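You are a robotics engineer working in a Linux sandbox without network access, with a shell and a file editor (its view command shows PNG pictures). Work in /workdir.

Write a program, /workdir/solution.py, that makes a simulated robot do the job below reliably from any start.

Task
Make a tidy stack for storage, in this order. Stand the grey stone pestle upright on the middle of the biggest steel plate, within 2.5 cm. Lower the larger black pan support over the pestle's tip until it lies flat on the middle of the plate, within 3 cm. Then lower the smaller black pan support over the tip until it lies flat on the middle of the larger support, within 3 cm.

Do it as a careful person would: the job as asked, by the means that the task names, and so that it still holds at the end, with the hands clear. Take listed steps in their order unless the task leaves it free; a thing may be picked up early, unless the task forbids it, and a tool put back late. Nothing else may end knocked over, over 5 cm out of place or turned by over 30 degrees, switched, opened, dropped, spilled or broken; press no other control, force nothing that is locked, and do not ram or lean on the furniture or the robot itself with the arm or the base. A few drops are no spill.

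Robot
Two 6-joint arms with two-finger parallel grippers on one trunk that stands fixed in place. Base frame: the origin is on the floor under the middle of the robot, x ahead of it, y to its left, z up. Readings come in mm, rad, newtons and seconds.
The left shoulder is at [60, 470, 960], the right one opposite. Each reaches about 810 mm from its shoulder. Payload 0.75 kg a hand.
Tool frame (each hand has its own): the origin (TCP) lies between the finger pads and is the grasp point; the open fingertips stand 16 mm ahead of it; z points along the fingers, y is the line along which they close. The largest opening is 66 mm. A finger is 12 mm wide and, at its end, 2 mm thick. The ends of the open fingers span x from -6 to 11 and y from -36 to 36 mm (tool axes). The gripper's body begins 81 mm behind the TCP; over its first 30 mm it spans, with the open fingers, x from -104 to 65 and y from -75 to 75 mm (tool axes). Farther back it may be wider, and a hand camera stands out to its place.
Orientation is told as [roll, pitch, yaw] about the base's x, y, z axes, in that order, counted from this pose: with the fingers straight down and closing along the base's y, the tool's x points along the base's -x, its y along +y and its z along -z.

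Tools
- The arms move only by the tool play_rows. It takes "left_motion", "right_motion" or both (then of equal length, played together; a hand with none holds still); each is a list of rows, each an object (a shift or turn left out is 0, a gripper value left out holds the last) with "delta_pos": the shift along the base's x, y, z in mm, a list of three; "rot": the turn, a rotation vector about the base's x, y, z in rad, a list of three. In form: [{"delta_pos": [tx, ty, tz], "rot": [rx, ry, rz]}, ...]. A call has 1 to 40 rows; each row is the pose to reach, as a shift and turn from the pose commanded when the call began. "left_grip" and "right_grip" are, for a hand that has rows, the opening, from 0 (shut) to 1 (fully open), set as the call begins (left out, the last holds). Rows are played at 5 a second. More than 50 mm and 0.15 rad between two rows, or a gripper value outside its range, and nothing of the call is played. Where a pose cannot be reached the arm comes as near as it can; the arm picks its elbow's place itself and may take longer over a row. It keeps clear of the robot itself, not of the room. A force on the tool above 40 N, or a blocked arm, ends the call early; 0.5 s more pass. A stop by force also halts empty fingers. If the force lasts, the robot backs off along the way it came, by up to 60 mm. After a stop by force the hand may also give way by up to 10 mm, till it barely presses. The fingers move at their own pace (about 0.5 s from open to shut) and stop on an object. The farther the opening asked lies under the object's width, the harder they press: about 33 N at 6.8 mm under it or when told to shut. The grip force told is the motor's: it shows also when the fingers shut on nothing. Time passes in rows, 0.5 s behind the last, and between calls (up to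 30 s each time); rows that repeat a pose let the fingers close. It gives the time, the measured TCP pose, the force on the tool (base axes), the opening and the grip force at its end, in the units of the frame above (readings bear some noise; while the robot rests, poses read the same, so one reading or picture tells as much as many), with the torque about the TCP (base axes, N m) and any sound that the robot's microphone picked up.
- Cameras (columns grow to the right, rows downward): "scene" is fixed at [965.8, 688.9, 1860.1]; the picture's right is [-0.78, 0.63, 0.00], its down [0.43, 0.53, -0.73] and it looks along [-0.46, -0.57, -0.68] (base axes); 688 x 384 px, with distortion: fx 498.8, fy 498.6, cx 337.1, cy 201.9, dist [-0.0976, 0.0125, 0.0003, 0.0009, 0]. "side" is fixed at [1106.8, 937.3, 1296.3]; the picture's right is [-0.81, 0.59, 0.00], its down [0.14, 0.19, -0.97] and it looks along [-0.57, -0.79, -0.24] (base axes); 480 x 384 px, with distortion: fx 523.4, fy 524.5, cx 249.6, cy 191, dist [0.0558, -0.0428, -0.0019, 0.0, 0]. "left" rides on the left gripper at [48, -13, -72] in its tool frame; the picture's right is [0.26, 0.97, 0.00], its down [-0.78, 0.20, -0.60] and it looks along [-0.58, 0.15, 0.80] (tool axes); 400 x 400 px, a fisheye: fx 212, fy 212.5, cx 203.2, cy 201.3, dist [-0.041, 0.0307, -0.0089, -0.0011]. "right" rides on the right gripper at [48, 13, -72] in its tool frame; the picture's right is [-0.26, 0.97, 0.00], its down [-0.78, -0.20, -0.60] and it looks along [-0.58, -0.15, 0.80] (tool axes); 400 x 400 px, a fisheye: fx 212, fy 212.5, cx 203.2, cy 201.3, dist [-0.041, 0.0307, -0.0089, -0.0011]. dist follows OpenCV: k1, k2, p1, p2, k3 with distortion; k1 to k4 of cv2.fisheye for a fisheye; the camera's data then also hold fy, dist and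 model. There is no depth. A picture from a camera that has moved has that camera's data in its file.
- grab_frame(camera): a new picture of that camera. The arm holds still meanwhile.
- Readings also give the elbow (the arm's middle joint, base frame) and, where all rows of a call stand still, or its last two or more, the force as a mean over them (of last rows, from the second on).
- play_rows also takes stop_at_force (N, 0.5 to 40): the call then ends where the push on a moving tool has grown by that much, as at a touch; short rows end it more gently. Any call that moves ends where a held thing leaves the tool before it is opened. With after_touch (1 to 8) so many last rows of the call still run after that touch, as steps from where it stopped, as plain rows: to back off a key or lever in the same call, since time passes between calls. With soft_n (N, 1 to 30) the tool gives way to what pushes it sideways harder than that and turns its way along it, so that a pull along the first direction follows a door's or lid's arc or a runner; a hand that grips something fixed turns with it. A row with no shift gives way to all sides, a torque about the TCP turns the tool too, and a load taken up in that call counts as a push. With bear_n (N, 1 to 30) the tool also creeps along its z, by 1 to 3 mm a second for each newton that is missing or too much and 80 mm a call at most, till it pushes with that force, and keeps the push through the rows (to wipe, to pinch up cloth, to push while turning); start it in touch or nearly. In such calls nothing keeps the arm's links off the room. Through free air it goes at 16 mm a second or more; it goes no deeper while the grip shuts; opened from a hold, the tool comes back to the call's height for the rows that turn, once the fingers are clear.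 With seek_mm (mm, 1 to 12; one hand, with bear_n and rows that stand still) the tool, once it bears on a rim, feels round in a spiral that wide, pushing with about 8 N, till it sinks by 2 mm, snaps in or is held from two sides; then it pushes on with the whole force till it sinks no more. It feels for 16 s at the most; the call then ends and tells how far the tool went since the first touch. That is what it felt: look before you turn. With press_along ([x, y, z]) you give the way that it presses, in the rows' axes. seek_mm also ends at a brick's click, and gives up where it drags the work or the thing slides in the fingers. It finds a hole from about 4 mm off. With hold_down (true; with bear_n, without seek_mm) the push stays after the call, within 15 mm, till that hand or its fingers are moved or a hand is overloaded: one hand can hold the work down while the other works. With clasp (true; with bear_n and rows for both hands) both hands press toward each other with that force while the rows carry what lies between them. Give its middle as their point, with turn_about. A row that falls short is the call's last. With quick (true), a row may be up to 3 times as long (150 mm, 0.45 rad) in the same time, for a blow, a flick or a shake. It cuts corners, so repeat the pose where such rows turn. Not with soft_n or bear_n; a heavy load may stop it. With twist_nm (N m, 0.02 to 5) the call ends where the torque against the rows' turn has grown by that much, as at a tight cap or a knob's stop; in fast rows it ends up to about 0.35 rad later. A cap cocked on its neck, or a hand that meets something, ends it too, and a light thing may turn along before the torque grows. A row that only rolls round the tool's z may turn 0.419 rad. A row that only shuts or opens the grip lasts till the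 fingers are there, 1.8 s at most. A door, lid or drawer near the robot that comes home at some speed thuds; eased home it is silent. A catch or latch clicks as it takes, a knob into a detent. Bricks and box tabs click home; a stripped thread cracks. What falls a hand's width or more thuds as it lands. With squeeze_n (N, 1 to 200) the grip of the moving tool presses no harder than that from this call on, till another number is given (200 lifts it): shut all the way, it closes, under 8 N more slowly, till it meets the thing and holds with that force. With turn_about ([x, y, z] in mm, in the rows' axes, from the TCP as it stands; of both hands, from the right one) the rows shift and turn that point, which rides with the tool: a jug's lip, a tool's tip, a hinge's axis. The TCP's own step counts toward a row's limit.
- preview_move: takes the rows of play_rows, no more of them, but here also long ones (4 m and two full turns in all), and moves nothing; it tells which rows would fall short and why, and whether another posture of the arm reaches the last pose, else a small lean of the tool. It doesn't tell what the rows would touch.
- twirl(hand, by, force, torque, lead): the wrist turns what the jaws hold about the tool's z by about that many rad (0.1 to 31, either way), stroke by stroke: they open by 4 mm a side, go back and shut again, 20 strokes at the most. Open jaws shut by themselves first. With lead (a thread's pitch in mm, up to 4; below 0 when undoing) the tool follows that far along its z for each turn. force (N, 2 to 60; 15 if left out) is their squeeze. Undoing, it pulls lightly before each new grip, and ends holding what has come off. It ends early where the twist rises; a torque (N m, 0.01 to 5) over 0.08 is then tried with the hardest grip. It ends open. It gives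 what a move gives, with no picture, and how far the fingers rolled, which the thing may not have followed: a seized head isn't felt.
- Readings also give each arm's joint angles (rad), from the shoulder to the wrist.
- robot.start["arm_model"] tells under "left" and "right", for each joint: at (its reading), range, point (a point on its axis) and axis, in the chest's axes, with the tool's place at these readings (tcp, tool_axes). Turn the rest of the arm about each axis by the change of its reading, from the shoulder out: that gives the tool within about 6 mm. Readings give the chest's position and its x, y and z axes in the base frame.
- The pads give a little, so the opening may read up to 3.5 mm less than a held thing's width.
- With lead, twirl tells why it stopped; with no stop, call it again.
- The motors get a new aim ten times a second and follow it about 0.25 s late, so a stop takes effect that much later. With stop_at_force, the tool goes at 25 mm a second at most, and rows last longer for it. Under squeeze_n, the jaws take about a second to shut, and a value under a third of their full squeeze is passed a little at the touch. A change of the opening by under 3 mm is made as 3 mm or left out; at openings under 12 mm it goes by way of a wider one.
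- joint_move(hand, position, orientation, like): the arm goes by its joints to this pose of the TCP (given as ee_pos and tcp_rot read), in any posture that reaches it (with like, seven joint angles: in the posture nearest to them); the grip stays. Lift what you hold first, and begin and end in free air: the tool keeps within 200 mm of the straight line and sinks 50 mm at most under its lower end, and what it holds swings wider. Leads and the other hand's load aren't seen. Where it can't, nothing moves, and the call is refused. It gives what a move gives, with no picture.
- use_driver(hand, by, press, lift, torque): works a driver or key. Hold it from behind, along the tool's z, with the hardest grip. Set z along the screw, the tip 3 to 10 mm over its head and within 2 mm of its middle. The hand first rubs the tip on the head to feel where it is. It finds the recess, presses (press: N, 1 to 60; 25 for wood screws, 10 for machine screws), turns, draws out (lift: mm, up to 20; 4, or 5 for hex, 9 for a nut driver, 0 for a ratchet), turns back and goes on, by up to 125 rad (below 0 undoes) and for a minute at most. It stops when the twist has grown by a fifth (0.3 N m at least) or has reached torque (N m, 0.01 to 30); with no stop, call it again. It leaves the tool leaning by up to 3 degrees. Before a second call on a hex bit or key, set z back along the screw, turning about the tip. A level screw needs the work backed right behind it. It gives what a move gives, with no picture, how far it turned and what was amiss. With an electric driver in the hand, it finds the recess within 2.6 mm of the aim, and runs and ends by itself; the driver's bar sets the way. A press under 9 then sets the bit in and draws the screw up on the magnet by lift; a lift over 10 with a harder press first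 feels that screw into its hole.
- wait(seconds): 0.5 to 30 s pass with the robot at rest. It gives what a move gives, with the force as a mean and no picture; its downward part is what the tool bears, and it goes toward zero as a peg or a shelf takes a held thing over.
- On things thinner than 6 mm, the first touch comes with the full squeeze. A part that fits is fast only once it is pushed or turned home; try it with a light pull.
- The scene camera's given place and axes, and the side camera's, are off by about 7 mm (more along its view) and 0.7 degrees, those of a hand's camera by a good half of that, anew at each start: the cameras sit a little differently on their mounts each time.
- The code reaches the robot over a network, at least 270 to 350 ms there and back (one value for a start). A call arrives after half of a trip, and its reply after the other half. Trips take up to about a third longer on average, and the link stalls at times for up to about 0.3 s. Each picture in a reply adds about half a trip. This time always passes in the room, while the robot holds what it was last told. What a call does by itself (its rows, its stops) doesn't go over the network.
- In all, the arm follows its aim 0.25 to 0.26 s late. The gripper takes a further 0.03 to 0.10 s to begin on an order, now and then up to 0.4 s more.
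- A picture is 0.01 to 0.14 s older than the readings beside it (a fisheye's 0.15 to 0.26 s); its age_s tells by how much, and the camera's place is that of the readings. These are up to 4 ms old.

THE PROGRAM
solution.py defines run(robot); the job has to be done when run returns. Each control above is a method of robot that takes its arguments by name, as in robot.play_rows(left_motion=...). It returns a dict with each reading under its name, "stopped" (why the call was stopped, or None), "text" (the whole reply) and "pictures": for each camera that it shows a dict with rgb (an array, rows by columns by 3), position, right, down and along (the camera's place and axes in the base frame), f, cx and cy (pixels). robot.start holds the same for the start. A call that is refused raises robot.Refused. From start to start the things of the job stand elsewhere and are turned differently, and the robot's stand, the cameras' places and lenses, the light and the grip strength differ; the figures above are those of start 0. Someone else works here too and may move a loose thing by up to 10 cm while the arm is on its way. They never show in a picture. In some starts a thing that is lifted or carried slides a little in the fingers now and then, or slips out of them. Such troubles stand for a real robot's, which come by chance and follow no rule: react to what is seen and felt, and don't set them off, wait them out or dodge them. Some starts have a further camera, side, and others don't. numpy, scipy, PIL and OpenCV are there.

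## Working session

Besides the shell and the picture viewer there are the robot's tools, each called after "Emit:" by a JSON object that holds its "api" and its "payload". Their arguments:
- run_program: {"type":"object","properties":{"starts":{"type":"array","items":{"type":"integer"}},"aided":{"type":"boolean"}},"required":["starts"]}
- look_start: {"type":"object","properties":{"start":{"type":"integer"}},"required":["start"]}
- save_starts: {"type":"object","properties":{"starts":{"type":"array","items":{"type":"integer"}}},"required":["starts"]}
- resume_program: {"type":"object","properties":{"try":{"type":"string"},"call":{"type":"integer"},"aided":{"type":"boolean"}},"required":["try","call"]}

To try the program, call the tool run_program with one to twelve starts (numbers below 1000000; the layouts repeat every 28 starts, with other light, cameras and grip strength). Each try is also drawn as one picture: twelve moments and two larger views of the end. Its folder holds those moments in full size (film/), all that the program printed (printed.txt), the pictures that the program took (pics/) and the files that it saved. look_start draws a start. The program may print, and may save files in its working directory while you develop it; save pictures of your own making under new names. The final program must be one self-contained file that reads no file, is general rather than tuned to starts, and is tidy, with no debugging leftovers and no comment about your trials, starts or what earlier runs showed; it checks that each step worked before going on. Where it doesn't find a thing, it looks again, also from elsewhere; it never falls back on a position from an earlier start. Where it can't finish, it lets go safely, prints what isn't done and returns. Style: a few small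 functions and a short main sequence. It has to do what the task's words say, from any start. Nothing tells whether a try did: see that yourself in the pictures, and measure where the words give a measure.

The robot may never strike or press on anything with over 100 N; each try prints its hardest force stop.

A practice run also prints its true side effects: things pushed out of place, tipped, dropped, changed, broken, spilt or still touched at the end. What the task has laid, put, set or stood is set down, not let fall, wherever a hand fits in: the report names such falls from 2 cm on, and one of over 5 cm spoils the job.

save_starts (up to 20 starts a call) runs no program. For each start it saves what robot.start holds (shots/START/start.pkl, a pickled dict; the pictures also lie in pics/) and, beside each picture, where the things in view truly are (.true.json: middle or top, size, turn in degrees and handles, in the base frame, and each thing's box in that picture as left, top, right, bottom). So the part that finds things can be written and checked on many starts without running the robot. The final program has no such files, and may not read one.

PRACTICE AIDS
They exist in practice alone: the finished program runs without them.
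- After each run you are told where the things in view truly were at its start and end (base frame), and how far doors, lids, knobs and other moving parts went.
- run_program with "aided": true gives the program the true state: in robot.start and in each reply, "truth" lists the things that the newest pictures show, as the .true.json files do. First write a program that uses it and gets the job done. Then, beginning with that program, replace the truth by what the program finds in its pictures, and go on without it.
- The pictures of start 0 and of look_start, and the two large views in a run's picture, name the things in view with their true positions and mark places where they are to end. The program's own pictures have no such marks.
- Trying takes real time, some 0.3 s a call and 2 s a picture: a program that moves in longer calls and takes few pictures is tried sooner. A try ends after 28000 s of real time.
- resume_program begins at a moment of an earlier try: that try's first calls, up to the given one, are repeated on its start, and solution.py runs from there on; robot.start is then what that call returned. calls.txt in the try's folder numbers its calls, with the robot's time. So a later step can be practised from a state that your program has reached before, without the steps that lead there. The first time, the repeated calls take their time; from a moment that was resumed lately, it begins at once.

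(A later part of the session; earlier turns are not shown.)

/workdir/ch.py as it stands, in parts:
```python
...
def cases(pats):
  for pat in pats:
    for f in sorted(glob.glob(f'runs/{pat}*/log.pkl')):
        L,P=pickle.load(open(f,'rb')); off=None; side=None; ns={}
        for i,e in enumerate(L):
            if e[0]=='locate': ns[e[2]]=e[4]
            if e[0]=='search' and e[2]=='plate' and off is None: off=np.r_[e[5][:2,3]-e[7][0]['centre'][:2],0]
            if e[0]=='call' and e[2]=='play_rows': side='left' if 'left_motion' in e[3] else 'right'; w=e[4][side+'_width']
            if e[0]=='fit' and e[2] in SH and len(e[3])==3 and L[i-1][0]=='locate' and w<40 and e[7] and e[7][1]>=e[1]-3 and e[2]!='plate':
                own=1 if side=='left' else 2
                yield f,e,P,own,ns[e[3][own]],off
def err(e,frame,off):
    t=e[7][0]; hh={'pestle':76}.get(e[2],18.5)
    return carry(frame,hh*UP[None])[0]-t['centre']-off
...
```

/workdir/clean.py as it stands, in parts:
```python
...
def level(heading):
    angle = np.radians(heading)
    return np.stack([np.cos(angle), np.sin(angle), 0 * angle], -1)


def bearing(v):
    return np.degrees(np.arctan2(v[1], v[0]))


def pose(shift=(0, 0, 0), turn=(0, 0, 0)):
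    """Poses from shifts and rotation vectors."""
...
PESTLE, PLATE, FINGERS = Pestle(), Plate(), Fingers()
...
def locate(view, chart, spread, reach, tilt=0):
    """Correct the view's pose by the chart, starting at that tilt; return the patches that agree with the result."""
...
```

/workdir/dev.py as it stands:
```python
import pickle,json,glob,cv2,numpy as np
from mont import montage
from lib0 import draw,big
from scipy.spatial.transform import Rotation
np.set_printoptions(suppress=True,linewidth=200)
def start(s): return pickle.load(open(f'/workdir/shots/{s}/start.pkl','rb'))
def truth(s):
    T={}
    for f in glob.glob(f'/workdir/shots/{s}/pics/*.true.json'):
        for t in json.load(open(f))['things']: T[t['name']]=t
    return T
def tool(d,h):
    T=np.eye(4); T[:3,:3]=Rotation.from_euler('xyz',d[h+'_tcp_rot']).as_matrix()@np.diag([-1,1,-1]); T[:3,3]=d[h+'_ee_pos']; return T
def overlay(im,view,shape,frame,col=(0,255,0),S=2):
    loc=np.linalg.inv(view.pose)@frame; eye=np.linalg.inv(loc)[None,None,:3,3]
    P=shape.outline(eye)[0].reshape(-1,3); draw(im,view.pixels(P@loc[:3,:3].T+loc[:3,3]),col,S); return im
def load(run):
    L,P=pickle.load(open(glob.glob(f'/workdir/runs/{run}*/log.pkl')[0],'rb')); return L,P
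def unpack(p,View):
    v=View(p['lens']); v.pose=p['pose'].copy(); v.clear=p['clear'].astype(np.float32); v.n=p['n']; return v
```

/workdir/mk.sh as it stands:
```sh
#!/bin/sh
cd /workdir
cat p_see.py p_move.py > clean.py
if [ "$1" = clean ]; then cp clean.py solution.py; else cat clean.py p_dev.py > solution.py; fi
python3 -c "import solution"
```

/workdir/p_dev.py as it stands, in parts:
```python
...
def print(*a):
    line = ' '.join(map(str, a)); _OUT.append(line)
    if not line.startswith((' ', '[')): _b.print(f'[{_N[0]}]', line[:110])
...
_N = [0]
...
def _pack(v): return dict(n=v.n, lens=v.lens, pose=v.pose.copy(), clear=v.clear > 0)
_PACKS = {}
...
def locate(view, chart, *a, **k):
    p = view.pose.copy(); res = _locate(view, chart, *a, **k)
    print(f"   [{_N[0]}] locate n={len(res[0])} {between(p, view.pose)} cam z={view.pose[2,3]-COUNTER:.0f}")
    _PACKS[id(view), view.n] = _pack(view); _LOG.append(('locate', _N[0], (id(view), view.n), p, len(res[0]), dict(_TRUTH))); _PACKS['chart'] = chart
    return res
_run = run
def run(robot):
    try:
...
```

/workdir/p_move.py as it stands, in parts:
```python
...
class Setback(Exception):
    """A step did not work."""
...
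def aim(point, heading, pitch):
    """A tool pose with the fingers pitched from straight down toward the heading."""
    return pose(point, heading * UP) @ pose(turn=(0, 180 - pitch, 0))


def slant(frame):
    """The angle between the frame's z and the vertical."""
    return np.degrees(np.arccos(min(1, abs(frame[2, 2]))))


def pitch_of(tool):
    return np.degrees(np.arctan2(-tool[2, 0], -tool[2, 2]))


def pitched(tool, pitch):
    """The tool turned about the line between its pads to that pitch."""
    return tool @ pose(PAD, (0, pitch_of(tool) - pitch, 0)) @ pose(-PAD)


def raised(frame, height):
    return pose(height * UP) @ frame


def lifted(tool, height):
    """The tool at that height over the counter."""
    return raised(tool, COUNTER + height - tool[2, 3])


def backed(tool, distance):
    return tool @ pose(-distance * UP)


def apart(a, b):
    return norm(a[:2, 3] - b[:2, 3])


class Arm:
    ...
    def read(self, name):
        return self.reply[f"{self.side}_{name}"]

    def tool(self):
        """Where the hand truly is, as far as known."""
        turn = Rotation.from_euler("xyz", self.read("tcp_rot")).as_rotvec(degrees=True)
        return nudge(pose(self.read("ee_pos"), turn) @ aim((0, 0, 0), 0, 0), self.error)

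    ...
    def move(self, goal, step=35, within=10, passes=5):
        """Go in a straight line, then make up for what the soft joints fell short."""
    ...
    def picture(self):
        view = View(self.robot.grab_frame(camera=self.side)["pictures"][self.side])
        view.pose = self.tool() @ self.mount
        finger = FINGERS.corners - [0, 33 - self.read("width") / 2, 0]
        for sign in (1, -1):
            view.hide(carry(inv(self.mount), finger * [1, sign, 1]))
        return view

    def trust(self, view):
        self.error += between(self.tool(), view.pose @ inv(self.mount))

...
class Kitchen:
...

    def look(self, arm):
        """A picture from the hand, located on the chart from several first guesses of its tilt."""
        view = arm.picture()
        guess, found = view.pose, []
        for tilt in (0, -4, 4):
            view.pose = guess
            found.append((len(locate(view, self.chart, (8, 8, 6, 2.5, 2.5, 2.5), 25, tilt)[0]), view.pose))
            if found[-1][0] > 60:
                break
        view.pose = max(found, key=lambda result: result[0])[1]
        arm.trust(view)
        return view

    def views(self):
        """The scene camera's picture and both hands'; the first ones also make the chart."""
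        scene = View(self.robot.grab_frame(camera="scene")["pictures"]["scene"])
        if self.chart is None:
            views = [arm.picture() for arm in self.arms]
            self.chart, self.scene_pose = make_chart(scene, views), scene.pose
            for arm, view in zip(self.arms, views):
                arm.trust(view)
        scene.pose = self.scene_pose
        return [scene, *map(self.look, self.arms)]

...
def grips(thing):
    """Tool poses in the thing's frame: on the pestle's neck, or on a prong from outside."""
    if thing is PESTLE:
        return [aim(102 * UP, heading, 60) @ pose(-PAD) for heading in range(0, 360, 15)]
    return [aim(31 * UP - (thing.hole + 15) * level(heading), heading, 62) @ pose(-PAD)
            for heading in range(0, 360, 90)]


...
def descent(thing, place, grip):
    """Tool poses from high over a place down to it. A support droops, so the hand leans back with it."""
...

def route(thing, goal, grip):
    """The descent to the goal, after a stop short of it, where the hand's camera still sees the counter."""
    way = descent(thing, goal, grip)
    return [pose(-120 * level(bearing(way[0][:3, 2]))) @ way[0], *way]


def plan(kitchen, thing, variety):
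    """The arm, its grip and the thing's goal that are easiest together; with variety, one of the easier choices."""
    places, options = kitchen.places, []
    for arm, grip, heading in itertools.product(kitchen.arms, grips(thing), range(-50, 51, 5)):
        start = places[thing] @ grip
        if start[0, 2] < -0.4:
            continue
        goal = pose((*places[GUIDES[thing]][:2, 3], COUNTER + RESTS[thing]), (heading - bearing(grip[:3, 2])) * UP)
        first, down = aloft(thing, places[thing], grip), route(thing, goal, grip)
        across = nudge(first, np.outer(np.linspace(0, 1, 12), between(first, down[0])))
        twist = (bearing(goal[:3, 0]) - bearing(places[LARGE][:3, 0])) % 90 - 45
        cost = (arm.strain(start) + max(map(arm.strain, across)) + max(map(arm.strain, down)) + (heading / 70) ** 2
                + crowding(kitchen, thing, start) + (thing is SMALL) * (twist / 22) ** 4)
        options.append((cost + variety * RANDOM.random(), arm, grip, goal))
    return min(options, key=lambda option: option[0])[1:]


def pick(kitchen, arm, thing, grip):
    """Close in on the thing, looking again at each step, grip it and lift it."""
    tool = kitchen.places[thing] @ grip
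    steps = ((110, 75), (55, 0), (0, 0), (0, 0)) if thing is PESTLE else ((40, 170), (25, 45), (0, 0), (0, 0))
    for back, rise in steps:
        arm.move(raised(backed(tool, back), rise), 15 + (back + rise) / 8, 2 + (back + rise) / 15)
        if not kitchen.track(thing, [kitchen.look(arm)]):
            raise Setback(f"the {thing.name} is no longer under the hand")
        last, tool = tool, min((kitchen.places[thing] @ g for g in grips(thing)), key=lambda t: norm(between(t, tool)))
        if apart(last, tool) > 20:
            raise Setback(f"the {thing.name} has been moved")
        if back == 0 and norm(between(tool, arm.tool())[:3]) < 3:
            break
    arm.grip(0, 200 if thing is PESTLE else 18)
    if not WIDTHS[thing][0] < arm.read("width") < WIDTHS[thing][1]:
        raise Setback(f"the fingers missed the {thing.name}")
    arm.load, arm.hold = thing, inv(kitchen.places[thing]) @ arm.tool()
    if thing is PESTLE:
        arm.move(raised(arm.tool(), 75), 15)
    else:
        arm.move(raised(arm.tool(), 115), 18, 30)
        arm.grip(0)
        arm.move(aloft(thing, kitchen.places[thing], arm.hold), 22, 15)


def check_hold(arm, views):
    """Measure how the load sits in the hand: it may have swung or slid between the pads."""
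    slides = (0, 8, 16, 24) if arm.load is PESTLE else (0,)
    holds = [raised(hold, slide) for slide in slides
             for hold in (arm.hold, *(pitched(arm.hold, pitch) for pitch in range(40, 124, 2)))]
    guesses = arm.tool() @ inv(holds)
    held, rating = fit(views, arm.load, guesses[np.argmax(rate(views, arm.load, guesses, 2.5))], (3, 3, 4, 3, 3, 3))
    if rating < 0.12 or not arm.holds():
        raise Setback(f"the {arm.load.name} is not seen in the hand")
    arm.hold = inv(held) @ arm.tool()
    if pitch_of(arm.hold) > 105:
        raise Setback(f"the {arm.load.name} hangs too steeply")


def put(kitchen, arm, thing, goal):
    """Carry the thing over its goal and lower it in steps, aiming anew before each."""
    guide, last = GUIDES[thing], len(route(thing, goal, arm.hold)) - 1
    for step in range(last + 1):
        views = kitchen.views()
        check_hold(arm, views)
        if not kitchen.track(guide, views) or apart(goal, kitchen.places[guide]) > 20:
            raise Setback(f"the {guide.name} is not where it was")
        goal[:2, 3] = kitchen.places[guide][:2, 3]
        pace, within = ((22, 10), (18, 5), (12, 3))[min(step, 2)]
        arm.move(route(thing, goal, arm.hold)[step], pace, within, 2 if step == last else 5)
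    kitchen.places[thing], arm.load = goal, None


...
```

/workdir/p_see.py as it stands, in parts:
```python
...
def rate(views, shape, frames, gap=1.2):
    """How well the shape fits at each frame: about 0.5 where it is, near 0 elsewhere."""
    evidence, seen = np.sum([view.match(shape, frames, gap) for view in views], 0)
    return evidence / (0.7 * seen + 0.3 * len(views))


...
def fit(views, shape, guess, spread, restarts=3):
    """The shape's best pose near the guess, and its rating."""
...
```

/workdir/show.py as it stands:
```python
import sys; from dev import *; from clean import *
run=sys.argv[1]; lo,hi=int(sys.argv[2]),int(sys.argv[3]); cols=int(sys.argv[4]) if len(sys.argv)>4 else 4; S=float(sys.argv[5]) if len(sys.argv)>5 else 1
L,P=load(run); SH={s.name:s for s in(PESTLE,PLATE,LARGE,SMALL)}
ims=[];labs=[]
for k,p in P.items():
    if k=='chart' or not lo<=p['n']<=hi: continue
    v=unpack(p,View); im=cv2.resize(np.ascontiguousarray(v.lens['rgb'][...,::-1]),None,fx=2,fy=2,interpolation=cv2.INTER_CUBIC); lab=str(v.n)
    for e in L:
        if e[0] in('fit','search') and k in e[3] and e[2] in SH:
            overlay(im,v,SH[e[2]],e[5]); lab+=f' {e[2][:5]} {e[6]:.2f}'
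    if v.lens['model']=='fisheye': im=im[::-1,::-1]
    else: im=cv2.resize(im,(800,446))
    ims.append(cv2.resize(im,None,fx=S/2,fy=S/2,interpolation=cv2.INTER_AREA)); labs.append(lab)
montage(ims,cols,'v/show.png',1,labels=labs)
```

```bash
cd /workdir && python3 - <<'E'
s=open('p_move.py').read()
def rep(a,b):
    global s
    assert s.count(a)==1,(s.count(a),a); s=s.replace(a,b)
a=s[s.index('    def look(self'):s.index('    def views(self')]
rep(a,'''    def look(self, arm):
        """A picture from the hand, located on the chart; a poor match is tried again from other tilts."""
        view = arm.picture()
        guess, found = view.pose, []
        for tilt, reach, doubt in ((0, 25, 0), (-5, 40, 30), (5, 40, 30)):
            view.pose = guess
            matches = locate(view, self.chart, (8, 8, 6, 2.5, 2.5, 2.5), reach, tilt)[0]
            found.append((len(matches) - doubt, view.pose))
            if len(matches) > 60:
                break
        view.pose = max(found, key=lambda result: result[0])[1]
        arm.trust(view)
        return view

''')
a=s[s.index('def route('):s.index('def plan(')]
rep(a,'''def route(thing, goal, grip):
    """The descent to the goal, after a stop short of it, where the hand's camera can look down on the counter."""
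    way = descent(thing, goal, grip)
    short = pose(-120 * level(bearing(way[0][:3, 2]))) @ way[0]
    return [short, *way] if thing is PESTLE else [lifted(pitched(short, 50), 250), short, *way]


''')
rep('''    steps = ((110, 75), (55, 0), (0, 0), (0, 0)) if thing is PESTLE else ((40, 170), (25, 45), (0, 0), (0, 0))
    for back, rise in steps:
        arm.move(raised(backed(tool, back), rise), 15 + (back + rise) / 8, 2 + (back + rise) / 15)
''','''    steps = ((110, 75, 16), (55, 0, 0)) if thing is PESTLE else ((110, 120, 18), (25, 45, 0))
    for back, rise, dip in (*steps, (0, 0, 0), (0, 0, 0)):
        stop = raised(backed(tool, back), rise) @ pose(turn=(0, dip, 0))
        arm.move(stop, 15 + (back + rise) / 8, 2 + (back + rise) / 15)
''')
rep('''        pace, within = ((22, 10), (18, 5), (12, 3))[min(step, 2)]
        arm.move(route(thing, goal, arm.hold)[step], pace, within, 2 if step == last else 5)
''','''        tool = route(thing, goal, arm.hold)[step]
        pace, within = (20, 8) if apart(tool, arm.tool()) > 50 else (12, 3)
        arm.move(tool, pace, within, 2 if step == last else 5)
''')
open('p_move.py','w').write(s)
s=open('ch.py').read()
s=s.replace("ns[e[2]]=e[4]","ns[e[2]]=max(e[4],ns.get(e[2],0))")
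open('ch.py','w').write(s)
s=open('p_dev.py').read()
s=s.replace("""    print(f"   [{_N[0]}] locate""","""    if len(res[0]) or not a[2:] or a[2] == 0: print(f"   [{_N[0]}] locate""")
s=s.replace("_run = run\n","""_look = Kitchen.look
def _lk(s, arm):
    v = _look(s, arm); _PACKS[id(v), v.n] = _pack(v); return v
Kitchen.look = _lk
_run = run
""")
open('p_dev.py','w').write(s)
s=open('pl.py').read()
s=s.replace("ab=D[1]","ab=D[-3] if th is PESTLE else D[2]")
open('pl.py','w').write(s)
E
./mk.sh; python3 -c "
from clean import *
t=aim((0,0,0),0,60)@pose(turn=(0,16,0)); print(pitch_of(t))"
python3 ch.py 017_start7 017_start8 017_start22 | sed 's/\. / /g; s/\.\]/]/g; s/  */ /g' | cut -c1-200; (python3 pl.py 0 0 > a.txt & python3 pl.py 0 1 > b.txt; wait); sort -n a.txt b.txt | awk -F'|' '{print $1"|"$3"|"$4}' | grep -vE "s0.[0-4] .*s0.[0-4]$"
```

```text
44.000000000000014

 017_start7 pestl | n187 r0.25 [ 6 -1 -24]| n86 r0.31 [ -4 -1 -30]| n0 r0.32 [ 0 -0 -30]| n0 r0.36 [ 0 1 -21]
 017_start7 large | n272 r0.36 [ 1 6 -4]| n39 r0.33 [ 1 1 -4]| n23 r0.38 [-1 -1 -4]| n56 r0.43 [-1 -0 -4]| n39 r0.40 [-0 -1 -3]| n0 r0.38 [-1 -0 -2]
 017_start7 small | n396 r0.36 [ 3 -6 -5]| n39 r0.30 [ 3 -0 -5]| n31 r0.38 [ 1 -0 -4]| n33 r0.39 [-0 -0 -3]| n0 r0.30 [-1 -1 -3]| n0 r0.29 [-0 -0 -3]
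 017_start8 pestl | n179 r0.45 [ 2 -0 -5]| n35 r0.38 [ 2 -2 -6]| n0 r0.38 [ 2 1 -3]| n0 r0.41 [ 1 -1 -7]
 017_start8 large | n324 r0.27 [ 2 5 -4]| n56 r0.34 [ 3 1 -4]| n40 r0.26 [-0 1 -5]| n59 r0.37 [ 0 -0 -4]| n48 r0.35 [-0 -1 -3]| n0 r0.28 [-1 -1 -3]
 017_start8 small | n314 r0.24 [ 4 -8 -4]| n20 r0.30 [ 2 -1 -6]| n48 r0.22 [ 1 -1 -5]| n32 r0.41 [ 1 0 -3]| n0 r0.32 [-1 -1 -3]| n0 r0.27 [-0 -1 -3]
 017_start22 pestl | n210 r0.39 [ 5 0 -2]| n93 r0.47 [ 2 2 -1]| n62 r0.44 [ 0 0 -2]| n39 r0.43 [ 3 -0 -3]
 017_start22 large | n386 r0.32 [ 1 7 -3]| n32 r0.23 [ 3 -0 -5]| n49 r0.27 [-2 -0 -4]| n47 r0.36 [-0 1 -1]| n0 r0.34 [-0 -0 -1]| n0 r0.31 [-0 -0 -1]
 017_start22 small | n438 r0.24 [ 4 -1 -3]| n80 r0.41 [ 2 1 -4]| n35 r0.41 [-0 -0 -2]| n41 r0.42 [ 0 -0 -1]| n0 r0.31 [-2 -1 -4]| n0 r0.23 [-1 -0 -3]
 3 |r h  -5 r222  52 99>h 35 j -92,14 r548 b43 s1.3 |l h -31 r233  56 99>h -5 j  79,43 r522 b38 s0.0
 5 |r h -42 r354  64 96>h 20 j -95,23 r531 b48 s0.1 |l h  46 r398  81 99>h-35 j  82,10 r564 b43 s2.4
 6 |r h -57 r471  93 99>h 25 j -95,24 r527 b49 s0.6 |l h  33 r272  60 99>h-20 j  84,28 r521 b53 s0.0
10 |r h -17 r290  63 99>h 35 j -92,14 r548 b43 s1.3 |l h -79 r318  74 99>h -5 j  79,43 r522 b36 s0.0
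11 |r h -66 r450  95 99>h 25 j -95,24 r527 b49 s0.9 |l h  15 r260  54 99>h-20 j  84,28 r521 b53 s0.0
12 |r h -44 r372  80 99>h 35 j -92,14 r548 b43 s1.3 |l h  40 r331  70 99>h -5 j  79,43 r522 b67 s0.0
17 |r h -58 r498  95 99>h 35 j -92,14 r548 b43 s2.1 |l h  45 r310  69 99>h -5 j  79,43 r522 b67 s0.0
20 |r h  11 r240  44 99>h 35 j -92,14 r548 b43 s1.3 |l h -43 r222  55 99>h -5 j  79,43 r522 b37 s0.0
21 |r h   5 r203  45 99>h 25 j -95,24 r527 b46 s1.2 |l h  67 r387  87 99>h-20 j  84,28 r521 b53 s0.1
23 |r h -57 r484  93 99>h 25 j -95,24 r527 b49 s1.0 |l h  40 r359  73 99>h-20 j  84,28 r521 b53 s0.0
24 |r h -82 r433  93 99>h 10 j -87,38 r526 b63 s0.7 |l h  49 r391  86 99>h-30 j  79,19 r539 b46 s0.3
25 |r h -27 r384  70 99>h 35 j -92,14 r548 b43 s1.3 |l h -43 r260  61 99>h -5 j  79,43 r522 b37 s0.0
27 |r h -49 r393  84 99>h 35 j -92,14 r548 b43 s1.3 |l h  49 r392  81 99>h -5 j  79,43 r522 b67 s0.0
```

```bash
cd /workdir && python3 summ.py 017 | grep -A1 "grip pestle\|==" | cut -c1-150; grep -n "fit pestle" runs/017_start7/log.txt | sed -n 5,10p | cut -c1-200; python3 show.py 017_start7 20 28 3 1.2
```

```text
== runs/017_start10/log.pkl
 [18] grip pestle left pad=[ -1.3  -0.9 100.7] dh=0 pitch=60 roll=0 w=29.4 gf=32.9
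   [40] release [569.0, 61.0, 942.0] tilt 0 -> [569.0, 60.0, 940.0] tilt 0
--
== runs/017_start22/log.pkl
 [20] grip pestle right pad=[-0.4 -1.2 99. ] dh=0 pitch=60 roll=-1 w=29.8 gf=23.7
   [42] release [567.0, -38.0, 940.0] tilt 1 -> [568.0, -38.0, 940.0] tilt 0
--
== runs/017_start7/log.pkl
 [17] grip pestle left pad=[  0.7   0.3 100.6] dh=0 pitch=60 roll=0 w=29.5 gf=32.9
   [38] release [572.0, 10.0, 957.0] tilt 4 -> [577.0, 11.0, 940.0] tilt 0
--
== runs/017_start8/log.pkl
 [20] grip pestle left pad=[ 0.6  1.4 98.7] dh=0 pitch=60 roll=1 w=29.5 gf=29.0
   [41] release [567.0, 10.0, 945.0] tilt 2 -> [565.0, 10.0, 940.0] tilt 0
28:      fit pestle r=0.49 at [325.6 235.  858.1] tilt [-0. -0.] yaw -0 moved [-0.4  0.1 -0.5 -0.  -0.   0. ]  | true[321.0, 238.0, 936.0] tilt 0 yaw 47.0 err [ 4.6 -3.  -1.9]
34:      fit pestle r=0.25 at [329.2 238.3 913.4] tilt [-3.   1.4] yaw -1 moved [-1.6  2.   4.5 -1.4 -0.9 -1.2]  | true[322.0, 242.0, 1013.0] tilt 2 yaw 47.0 err [  3.3  -1.8 -23.7]
39:      fit pestle r=0.31 at [431.   61.1 903.1] tilt [ 8.2 -2.6] yaw -24 moved [-2.6 -3.8  1.2  0.4  1.5  0.4]  | true[448.0, 59.0, 1008.0] tilt 3 yaw 23.0 err [ -6.1  -1.3 -29.8]
46:      fit pestle r=0.32 at [562.8   6.4 905. ] tilt [3.1 1.4] yaw -26 moved [ 0.7 -1.1 -0.6 -1.9  0.4 -0.3]  | true[569.0, 9.0, 1011.0] tilt 6 yaw 22.0 err [ -2.   -0.8 -30.1]
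54:      fit pestle r=0.36 at [569.7   6.9 887.6] tilt [-4.3  1.3] yaw -26 moved [ 2.7 -2.   7.7 -1.2 -3.9 -0.4]  | true[566.0, 8.0, 984.0] tilt 8 yaw 22.0 err [ -1.9   0.5 -20.6]
66:      fit pestle r=0.46 at [575.    8.7 863.3] tilt [0. 0.] yaw -25 moved [ 7.3 -1.2 -0.7 -0.   0.   0. ]  | true[577.0, 11.0, 940.0] tilt 0 yaw 24.0 err [-2.  -2.3 -0.7]
```

View /workdir/v/show.png

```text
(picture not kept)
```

```bash
cd /workdir && python3 - <<'E'
s=open('p_move.py').read()
a=s[s.index('def check_hold'):s.index('def put(')]
b='''def check_hold(arm, views):
    """Measure how the load sits in the hand: it may have swung or slid between the pads."""
    found = []
    for slide in (0, -14, 14, 28) if arm.load is PESTLE else (0,):
        holds = [raised(pitched(arm.hold, pitch), slide) for pitch in (pitch_of(arm.hold), *range(40, 124, 2))]
        guesses = arm.tool() @ inv(holds)
        found.append(fit(views, arm.load, guesses[np.argmax(rate(views, arm.load, guesses, 2.5))], (3, 3, 4, 3, 3, 3)))
    held, rating = max(found, key=lambda result: result[1])
    if rating < 0.12 or not arm.holds():
        raise Setback(f"the {arm.load.name} is not seen in the hand")
    arm.hold = inv(held) @ arm.tool()
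    if pitch_of(arm.hold) > 105:
        raise Setback(f"the {arm.load.name} hangs too steeply")


'''
open('p_move.py','w').write(s.replace(a,b))
E
./mk.sh; cat > ch5.py <<'E'
from ch import *
import types
def mounts(f):
    L,P=pickle.load(open(f,'rb'))
    fg=[e for e in L if e[0]=='fit' and e[2]=='fingers']
    return [None]+[inv(e[5])@P[e[3][0]]['pose'] for e in fg]
last=None; M={}
for f,e,P,own,n,off in cases(sys.argv[1:]):
    if e[2]!='pestle': continue
    if f not in M: M[f]=mounts(f)
    vs=[unpack(P[k],View) for k in e[3]]; tool=vs[own].pose@inv(M[f][own])
    if f!=last:
        arm=types.SimpleNamespace(load=PESTLE,hold=grips(PESTLE)[0],holds=lambda:True); last=f; print('\n',f[5:-8],end=' ')
    arm.tool=lambda:tool
    check_hold(arm,vs); held=tool@inv(arm.hold)
    print(f"| {rate(vs,PESTLE,held[None])[0]:.2f} z{arm.hold[2,3]:.0f} {err(e,held,off)} t{slant(held):.0f}/{e[7][0]['tilt']}",end='')
E
export OMP_NUM_THREADS=1; time (python3 ch5.py 017 016_start7 016_start8 016_start22 016_start19 > a.txt & python3 ch5.py 015 016_start18 016_start9 > b.txt; wait); cat a.txt b.txt | sed 's/\. / /g; s/\.\]/]/g; s/  */ /g' | cut -c1-200
```

```text
 017_start10 | 0.42 z104 [ 3 -2 -4] t0/1| 0.47 z103 [ 2 -3 -1] t1/0| 0.45 z106 [-2 -2 -6] t1/1| 0.40 z103 [ 1 -2 -0] t2/1
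 017_start22 | 0.40 z98 [ 7 -0 2] t4/1| 0.47 z105 [ 2 2 -1] t4/3| 0.44 z107 [-0 0 -2] t1/1| 0.43 z106 [ 4 -0 -2] t0/0
 017_start7 | 0.38 z102 [ 7 -2 -3] t2/2| 0.41 z102 [ 4 -1 -3] t3/3| 0.43 z105 [ 1 0 -6] t7/6| 0.44 z104 [ 3 1 -3] t7/8
 017_start8 | 0.45 z105 [ 2 -0 -5] t2/1| 0.38 z103 [ 2 -2 -3] t1/1| 0.38 z105 [ 2 1 -3] t2/3| 0.41 z110 [ 1 -1 -7] t2/0
 016_start7 | 0.39 z102 [ 7 -3 -4] t2/2| 0.44 z104 [ 1 0 -4] t3/3| 0.46 z100 [ 1 -0 -0] t1/1| 0.46 z102 [ 2 1 -0] t2/0
 016_start8 | 0.45 z115 [ 2 -2 -9] t0/1| 0.38 z124 [ 4 3 -10] t1/1| 0.37 z112 [5 3 0] t0/2| 0.38 z122 [ 4 3 -8] t0/3
 016_start22 | 0.42 z133 [ 5 1 -2] t1/0| 0.45 z133 [ 2 1 -1] t2/3| 0.45 z134 [ 1 1 -2] t0/0| 0.45 z133 [ 2 1 -1] t1/0
 016_start19 | 0.40 z106 [ 7 -1 -3] t1/1| 0.31 z136 [-33 25 -38] t36/6| 0.34 z164 [-46 35 -60] t25/1| 0.32 z166 [-48 34 -60] t26/2
 015_start1 | 0.43 z119 [ 5 -4 -4] t0/0| 0.43 z120 [ 0 -0 -4] t5/5| 0.43 z121 [ 0 -0 -5] t1/1| 0.45 z119 [ 1 -1 -3] t1/0
 015_start2 | 0.36 z119 [ 4 -3 -3] t1/0| 0.46 z128 [ 1 -1 -7] t4/3| 0.46 z129 [ 1 -1 -7] t1/1| 0.44 z128 [ 1 -1 -5] t1/1
 015_start3 | 0.39 z116 [ 4 1 -2] t1/2| 0.44 z118 [-1 0 -3] t4/3| 0.44 z118 [-1 0 -4] t1/1| 0.42 z119 [ 1 1 -5] t1/2
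 015_start4 | 0.39 z119 [ 1 -2 -2] t2/1| 0.43 z117 [ 3 -1 -6] t4/5| 0.41 z112 [ 2 -1 -1] t1/1| 0.45 z118 [ 0 -1 -7] t1/1
 015_start5 | 0.39 z140 [ 2 -0 -2] t1/1| 0.46 z139 [ 1 -1 -2] t3/4| 0.43 z138 [ 1 -1 -2] t0/0
 015_start6 | 0.42 z119 [ 1 1 -1] t2/0| 0.47 z121 [ 1 -1 -1] t1/2| 0.43 z120 [ 1 1 -1] t1/1| 0.47 z125 [ 1 -1 -4] t2/1| 0.50 z124 [ 1 0 -5] t1/1| 0.48 z124 [ 1 -1 -4] t0/1
 016_start18 | 0.43 z103 [ 1 1 -2] t1/1| 0.45 z107 [-0 1 -4] t2/2| 0.45 z107 [ 0 1 -4] t1/1| 0.49 z106 [-0 0 -3] t0/1
 016_start9 | 0.45 z105 [ 4 -0 -2] t1/0| 0.39 z109 [-1 -1 -3] t3/2| 0.37 z110 [-1 -2 -5] t2/2| 0.40 z114 [-2 -2 -7] t2/4
real	1m2.061s
user	2m0.765s
sys	0m1.368s
```

```bash
cd /workdir && wc -l p_see.py p_move.py p_dev.py && cat p_see.py
```

```text
  348 p_see.py
  346 p_move.py
   75 p_dev.py
  769 total
"""Stand the pestle on the big steel plate and lower both pan supports over it.

Things are found by fitting their outlines to the pictures. The arms' readings are
degrees off, so each hand picture is first located on the counter's speckle.
Lengths are in mm, angles in degrees, poses are 4x4 matrices in the base frame.
"""
import itertools

import cv2
import numpy as np
from numpy.linalg import inv, norm
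from scipy.optimize import least_squares
from scipy.spatial.transform import Rotation

COUNTER = 860.0
CELL = 2.0
GRID = np.stack(np.broadcast_arrays(*np.ogrid[260:860:CELL, -700:800:CELL], COUNTER), -1)
UP = np.array([0.0, 0.0, 1.0])
RANDOM = np.random.default_rng(0)


# ---------------------------------------------------------------- geometry

def unit(v):
    return v / (norm(v, axis=-1, keepdims=True) + 1e-9)


def level(heading):
    angle = np.radians(heading)
    return np.stack([np.cos(angle), np.sin(angle), 0 * angle], -1)


def bearing(v):
    return np.degrees(np.arctan2(v[1], v[0]))


def pose(shift=(0, 0, 0), turn=(0, 0, 0)):
    """Poses from shifts and rotation vectors."""
    shift, turn = np.broadcast_arrays(np.array(shift, float), np.array(turn, float))
    result = np.zeros(shift.shape[:-1] + (4, 4))
    result[..., :3, :3] = Rotation.from_rotvec(turn.copy(), degrees=True).as_matrix()
    result[..., :3, 3], result[..., 3, 3] = shift, 1
    return result


def nudge(frame, change):
    """The frame shifted by change[:3] and turned in place by change[3:]."""
    moved = pose(turn=change[..., 3:]) @ frame
    moved[..., :3, 3] = frame[..., :3, 3] + change[..., :3]
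    return moved


def between(start, goal):
    """The change that nudges start to goal."""
    turn = Rotation.from_matrix(goal[:3, :3] @ start[:3, :3].T).as_rotvec(degrees=True)
    return np.r_[goal[:3, 3] - start[:3, 3], turn]


def carry(frame, points):
    return points @ np.swapaxes(frame[..., :3, :3], -1, -2) + frame[..., None, :3, 3]


def dots(corners, count):
    """Evenly spaced points on a polyline."""
    corners = np.array(corners, float)
    run = np.r_[0, np.cumsum(norm(np.diff(corners, axis=0), axis=1))]
    spots = (np.arange(count) + 0.5) * run[-1] / count
    return np.stack([np.interp(spots, run, column) for column in corners.T], -1)


# ---------------------------------------------------------------- shapes

def squash(v, scale):
    return v / (np.abs(v) + scale)


class Smooth:
    """A thing of even colour: steady along the inside of its outline, different outside."""

    def evidence(self, inner, outer, seen):
        own = (np.roll(inner, 1, 1) + np.roll(inner, -1, 1)) / 2
        rim, body = (squash(np.abs(side - own).mean(-1), 0.15) for side in (outer, inner))
        return ((rim - body) * seen).sum(1)


class Pestle(Smooth):
    name = "pestle"
    radii, heights = np.array([(11, 0), (17.5, 5), (21, 15), (16.8, 70), (12.5, 119),
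                               (15.4, 141), (12.5, 148), (7, 152)]).T

    def outline(self, eye):
        side = unit(np.cross(eye, UP))
        rungs = np.linspace(20, 138, 22)[:, None]
        flank = np.interp(rungs, self.heights, self.radii) * side
        sweep = np.linspace(0, np.pi, 12)[:, None]
        points, normals = [], []
        for sign, end in ((1, self.heights > 135), (-1, self.heights < 20)):
            r, z = self.radii[end], self.heights[end]
            rise = unit(np.cross(z.mean() * UP - eye, side))
            out = sign * (np.cos(sweep) * side + np.sin(sweep) * rise)
            flat = unit(out * [1, 1, 0])
            far = np.argmax((out * flat).sum(-1, keepdims=True) * r + out[..., 2:] * z, -1)[..., None]
            points += [(rungs * UP + sign * flank)[:, ::sign], r[far] * flat + z[far] * UP]
            normals += [sign * unit(flank), out]
        return np.hstack(points), np.hstack(normals)


class Plate(Smooth):
    name = "plate"

    def outline(self, eye):
        out = level(np.arange(0, 360, 3.0))
        return 135 * out + 24 * UP, out


class Fingers(Smooth):
    """The open fingers in the tool frame."""
    edges = (([(-21.3, 38.2, -47.3), (-2.4, 34.1, 15.1)], (-1, 0, 0), 20),
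             ([(8.5, 35.3, 15.1), (18.8, 48.6, -28.5)], (1, 0.5, 0), 14),
             ([(0.7, 35.5, -6.7), (-14.8, 39.7, -50.4)], (1, 0, 0), 10))
    corners = np.array([(-4, 32, 18), (10, 32, 18), (10, 37, 18), (-25, 36, -52), (21, 49, -28),
                        (26, 38, -52), (26, 62, -52), (-20, 38, -78), (24, 75, -78)])

    def outline(self, eye):
        points = np.vstack([dots(line, count) for line, _, count in self.edges])
        normals = np.vstack([[out] * count for _, out, count in self.edges])
        return (np.vstack([part, part * [1, -1, 1]]) for part in (points, normals))


class Support:
    """A black wire ring with four prongs that rise from it and point inward."""

    def __init__(self, name, radius, hole):
        self.name, self.radius, self.hole = name, radius, hole
        bend = [(radius, 0), (radius + 4.3, 22), (radius + 1, 30), (radius - 7, 33), (hole, 33)]
        wires = [dots(radius * level(22.5 * np.arange(17)) + 8.5 * UP, 48)]
        wires += [dots([r * level(a) + z * UP for r, z in bend], 12) for a in (0, 90, 180, 270)]
        self.core = np.vstack(wires)
        self.course = np.vstack([np.gradient(wire, axis=0) for wire in wires])

    def outline(self, eye):
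        side = unit(np.cross(self.course, self.core - eye))
        return np.hstack([self.core + 3.1 * side, self.core - 3.1 * side]), np.hstack([side, -side])

    def evidence(self, inner, outer, seen):
        a, b = np.split(squash((outer - inner).mean(-1), 0.3) * seen, 2, 1)
        return ((a + b) / 2 + np.minimum(a, b)).sum(1)


PESTLE, PLATE, FINGERS = Pestle(), Plate(), Fingers()
LARGE, SMALL = Support("larger support", 90, 38), Support("smaller support", 75, 32)


# ---------------------------------------------------------------- pictures

def sample(image, pixels):
    return cv2.remap(image, pixels, None, cv2.INTER_LINEAR)


class View:
    """A picture with its camera's pose."""

    def __init__(self, picture):
        self.lens = picture
        axes = Rotation.from_matrix(np.array([picture[k] for k in ("right", "down", "along")]).T)
        self.pose = pose(picture["position"], axes.as_rotvec(degrees=True))
        self.tone = np.log(picture["rgb"].astype(np.float32) + 10)
        self.blurred = {}
        self.clear = np.pad(np.ones(np.subtract(self.tone.shape[:2], 6), np.float32), 3)
        if picture["model"] == "fisheye":
            row, column = np.indices(self.clear.shape)
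            self.clear *= np.hypot(column - picture["cx"], row - picture["cy"]) < picture["f"]

    def pixels(self, points):
        """Where points of the camera's frame show in the picture."""
        x, y, z = np.moveaxis(points.astype(np.float32), -1, 0)
        lens, k = self.lens, [float(v) for v in self.lens["dist"]]
        if lens["model"] == "fisheye":
            r = np.hypot(x, y) + 1e-6
            angle = np.minimum(np.arctan2(r, z), 1.5)
            q = angle * angle
            scale = angle * (1 + q * (k[0] + q * (k[1] + q * (k[2] + q * k[3])))) / r
            u, v = x * scale, y * scale
        else:
            x, y = x / np.maximum(z, 1), y / np.maximum(z, 1)
            q = np.minimum(x * x + y * y, 1.5)
            scale = 1 + q * (k[0] + q * (k[1] + q * k[4])) + 2 * k[2] * y + 2 * k[3] * x
            u, v = x * scale + k[3] * q, y * scale + k[2] * q
        return np.stack([lens["f"] * u + lens["cx"], lens["fy"] * v + lens["cy"]], -1).astype(np.float32)

    def hide(self, points):
        """Ignore what lies behind a convex body, given by its corners in the camera's frame."""
        cv2.fillConvexPoly(self.clear, cv2.convexHull(self.pixels(points).astype(np.int32)), 0)

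    def match(self, shape, frames, gap):
        """Evidence for the shape at each frame, and how much of its outline is in sight."""
        if gap not in self.blurred:
            self.blurred[gap] = cv2.GaussianBlur(self.tone, (0, 0), gap / 2)
        local = inv(self.pose) @ frames
        points, normals = shape.outline(inv(local)[:, None, :3, 3])
        edge = self.pixels(carry(local, points))
        step = gap * unit(self.pixels(carry(local, points + normals)) - edge)
        inner, outer = sample(self.blurred[gap], edge - step), sample(self.blurred[gap], edge + step)
        seen = sample(self.clear, edge)
        return shape.evidence(inner, outer, seen) / seen.shape[1], seen.mean(1)

    def speckle(self):
        """The counter's pattern as seen from straight above, zero where it is out of sight."""
        pixels = self.pixels(carry(inv(self.pose), GRID))
        top = sample(cv2.GaussianBlur(self.tone.mean(2), (0, 0), 0.6), pixels)
        fine = cv2.GaussianBlur(top, (0, 0), 0.8) - cv2.GaussianBlur(top, (0, 0), 3)
        fine /= np.sqrt(cv2.GaussianBlur(fine * fine, (0, 0), 4)) + 0.01
        return fine * cv2.erode(sample(self.clear, pixels), np.ones((5, 5)))


def rate(views, shape, frames, gap=1.2):
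    """How well the shape fits at each frame: about 0.5 where it is, near 0 elsewhere."""
    evidence, seen = np.sum([view.match(shape, frames, gap) for view in views], 0)
    return evidence / (0.7 * seen + 0.3 * len(views))


def climb(score, start, spread):
    """Cross-entropy search for a nearby maximum."""
    mean, cover = start, np.diag(spread ** 2)
    for _ in range(12):
        tries = RANDOM.multivariate_normal(mean, cover, 120)
        best = tries[np.argsort(-score(tries))[:15]]
        cover = 0.4 * cover + 0.6 * (best - mean).T @ (best - mean) / len(best)
        mean = best.mean(0)
    return mean


def fit(views, shape, guess, spread, restarts=3):
    """The shape's best pose near the guess, and its rating."""
    spread, results = np.array(spread) + 1e-3, []

    def score(changes, gap):
        return rate(views, shape, nudge(guess, changes), gap) - 0.003 * ((changes / spread) ** 2).sum(1)

    for coarse in (2.0, 3.5, 2.5, 5.0)[:restarts]:
        rough = climb(lambda changes: score(changes, coarse), np.zeros(6), spread)
        results.append(climb(lambda changes: score(changes, 1.2), rough, 0.3 * spread))
    best = nudge(guess, results[np.argmax(score(np.array(results), 1.2))])
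    return best, rate(views, shape, best[None])[0]


def search(views, shape, middle=(0, 0), extent=1000):
    """The best place for the shape standing on the counter within reach, or on a part of it, and its rating."""
    step = 6 if extent > 200 else 3
    low, high = np.clip(np.add(middle, [[-extent], [extent]]), (280, -620), (780, 700))
    x, y = np.mgrid[low[0]:high[0]:step, low[1]:high[1]:step].reshape(2, -1)
    yaws = RANDOM.uniform(0, 90, len(x)) * isinstance(shape, Support)
    frames = pose(np.c_[x, y, 0 * x + COUNTER], np.outer(yaws, UP))
    ratings = np.concatenate([rate(views, shape, part, 2.5) for part in np.array_split(frames, 20)])
    found = []
    for _ in range(6):
        k = np.argmax(ratings)
        ratings[np.hypot(x - x[k], y - y[k]) < 2.5 * step] = -1
        frame = fit(views, shape, frames[k], (4, 4, 1, 0, 0, 0), 1)[0]
        if isinstance(shape, Support):
            turned = frame @ pose(turn=np.outer(np.arange(0, 90, 2), UP))
            frame = turned[np.argmax(rate(views, shape, turned, 2.0))]
        found.append(fit(views, shape, frame, (2, 2, 1, 0, 0, 2), 1))
    return max(found, key=lambda result: result[1])


# ---------------------------------------------------------------- the counter as a map

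def ground(camera, rays):
    """Where rays of the camera's frame meet the counter."""
    rays = rays @ camera[:3, :3].T
    return camera[:2, 3] + rays[:, :2] * (COUNTER - camera[2, 3]) / np.minimum(rays[:, 2:], -1e-3)


def peak(a, b, c):
    return (a - c) / (2 * (a - 2 * b + c) - 1e-9)


def patches(view, chart, reach, half=10):
    """Patches of the view that match one place on the chart: their rays, places and weights."""
    top, padded, found = view.speckle(), np.pad(chart, reach), []
    near = norm(GRID - view.pose[:3, 3], axis=-1) < 4.5 * (view.pose[2, 3] - COUNTER)
    usable = near & (cv2.blur(np.float32(top != 0), (2 * half, 2 * half)) > 0.8)
    for i, j in itertools.product(*(range(half, size - half, 7) for size in top.shape)):
        if usable[i, j]:
            area = padded[i - half:i + half + 2 * reach, j - half:j + half + 2 * reach]
            like = cv2.matchTemplate(area, top[i - half:i + half, j - half:j + half], cv2.TM_CCORR_NORMED)
            _, best, _, (b, a) = cv2.minMaxLoc(like)
            lead = best - cv2.circle(like.copy(), (b, a), 3, 0, -1).max()
            if best > 0.45 and lead > (0.06 if reach > 10 else 0.2) and 0 < min(a, b) and max(a, b) < 2 * reach:
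                shift = [a - reach + peak(*like[a - 1:a + 2, b]), b - reach + peak(*like[a, b - 1:b + 2]), 0]
                found.append([*GRID[i, j], *(GRID[i, j] + CELL * np.array(shift)), lead])
    found = np.reshape(found, (-1, 7))
    return carry(inv(view.pose), found[:, :3]), found[:, 3:6], found[:, 6]


def consensus(misses, spread, weights):
    """The change that most patches agree on, tried from random triples of them."""
    miss = misses(np.zeros(6))
    slope = np.stack([(misses(0.01 * e) - miss) / 0.01 for e in np.eye(6)], -1)
    steps = []
    for few in RANDOM.choice(len(miss), (300, 3), p=weights ** 2 / np.sum(weights ** 2)):
        system = np.vstack([*slope[few], np.diag(1 / spread)])
        steps.append(np.linalg.lstsq(system, np.r_[-miss[few].ravel(), np.zeros(6)], rcond=None)[0])
    return max(steps, key=lambda s: weights @ np.exp(-((miss + slope @ s) ** 2).sum(1) / 24))


def locate(view, chart, spread, reach, tilt=0):
    """Correct the view's pose by the chart, starting at that tilt; return the patches that agree with the result."""
    guess, spread = view.pose, np.array(spread, float)
    view.pose = guess @ pose(turn=(tilt, 0, 0))
    for cells in (reach, 6, 6):
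        rays, places, weights = patches(view, chart, cells)
        if len(rays) < 6:
            view.pose = guess
            return rays[:0], places[:0]

        def misses(c):
            return ground(nudge(guess, c), rays) - places[:, :2]

        start = consensus(misses, spread, weights) if cells == reach else between(guess, view.pose)
        change = least_squares(lambda c: np.r_[(misses(c) * weights[:, None]).ravel(), 0.5 * c / spread],
                               start, loss="cauchy", f_scale=0.5).x
        view.pose = nudge(guess, change)
    good = norm(misses(change), axis=1) < 2
    if good.sum() < max(20, 0.6 * len(good)):
        view.pose, good = guess, good & False
    return rays[good], places[good]


def make_chart(scene, views):
    """Bring the scene view and the hands' views into agreement and chart the counter from them."""
    guesses = np.array([view.pose for view in [scene, *views]])
    spreads = np.array([(8, 8, 8, 0.7, 0.7, 0.7)] + [(6, 6, 6, 3, 3, 3)] * len(views))
    links = [locate(view, scene.speckle(), (30, 30, 10, 4, 4, 4), 45) for view in views]
    links = [(rays, carry(inv(scene.pose), places)) for rays, places in links]

    def misses(x):
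        cameras = nudge(guesses, x.reshape(-1, 6))
        gaps = [ground(camera, own) - ground(cameras[0], other) for camera, (own, other) in zip(cameras[1:], links)]
        return np.r_[np.vstack(gaps).ravel(), x / spreads.ravel()]

    changes = least_squares(misses, np.zeros(spreads.size)).x.reshape(-1, 6)
    chart = np.zeros(GRID.shape[:2], np.float32)
    for view, camera in zip([scene, *views], nudge(guesses, changes)):
        view.pose = camera
        chart = np.where(chart != 0, chart, view.speckle())
    return chart
```

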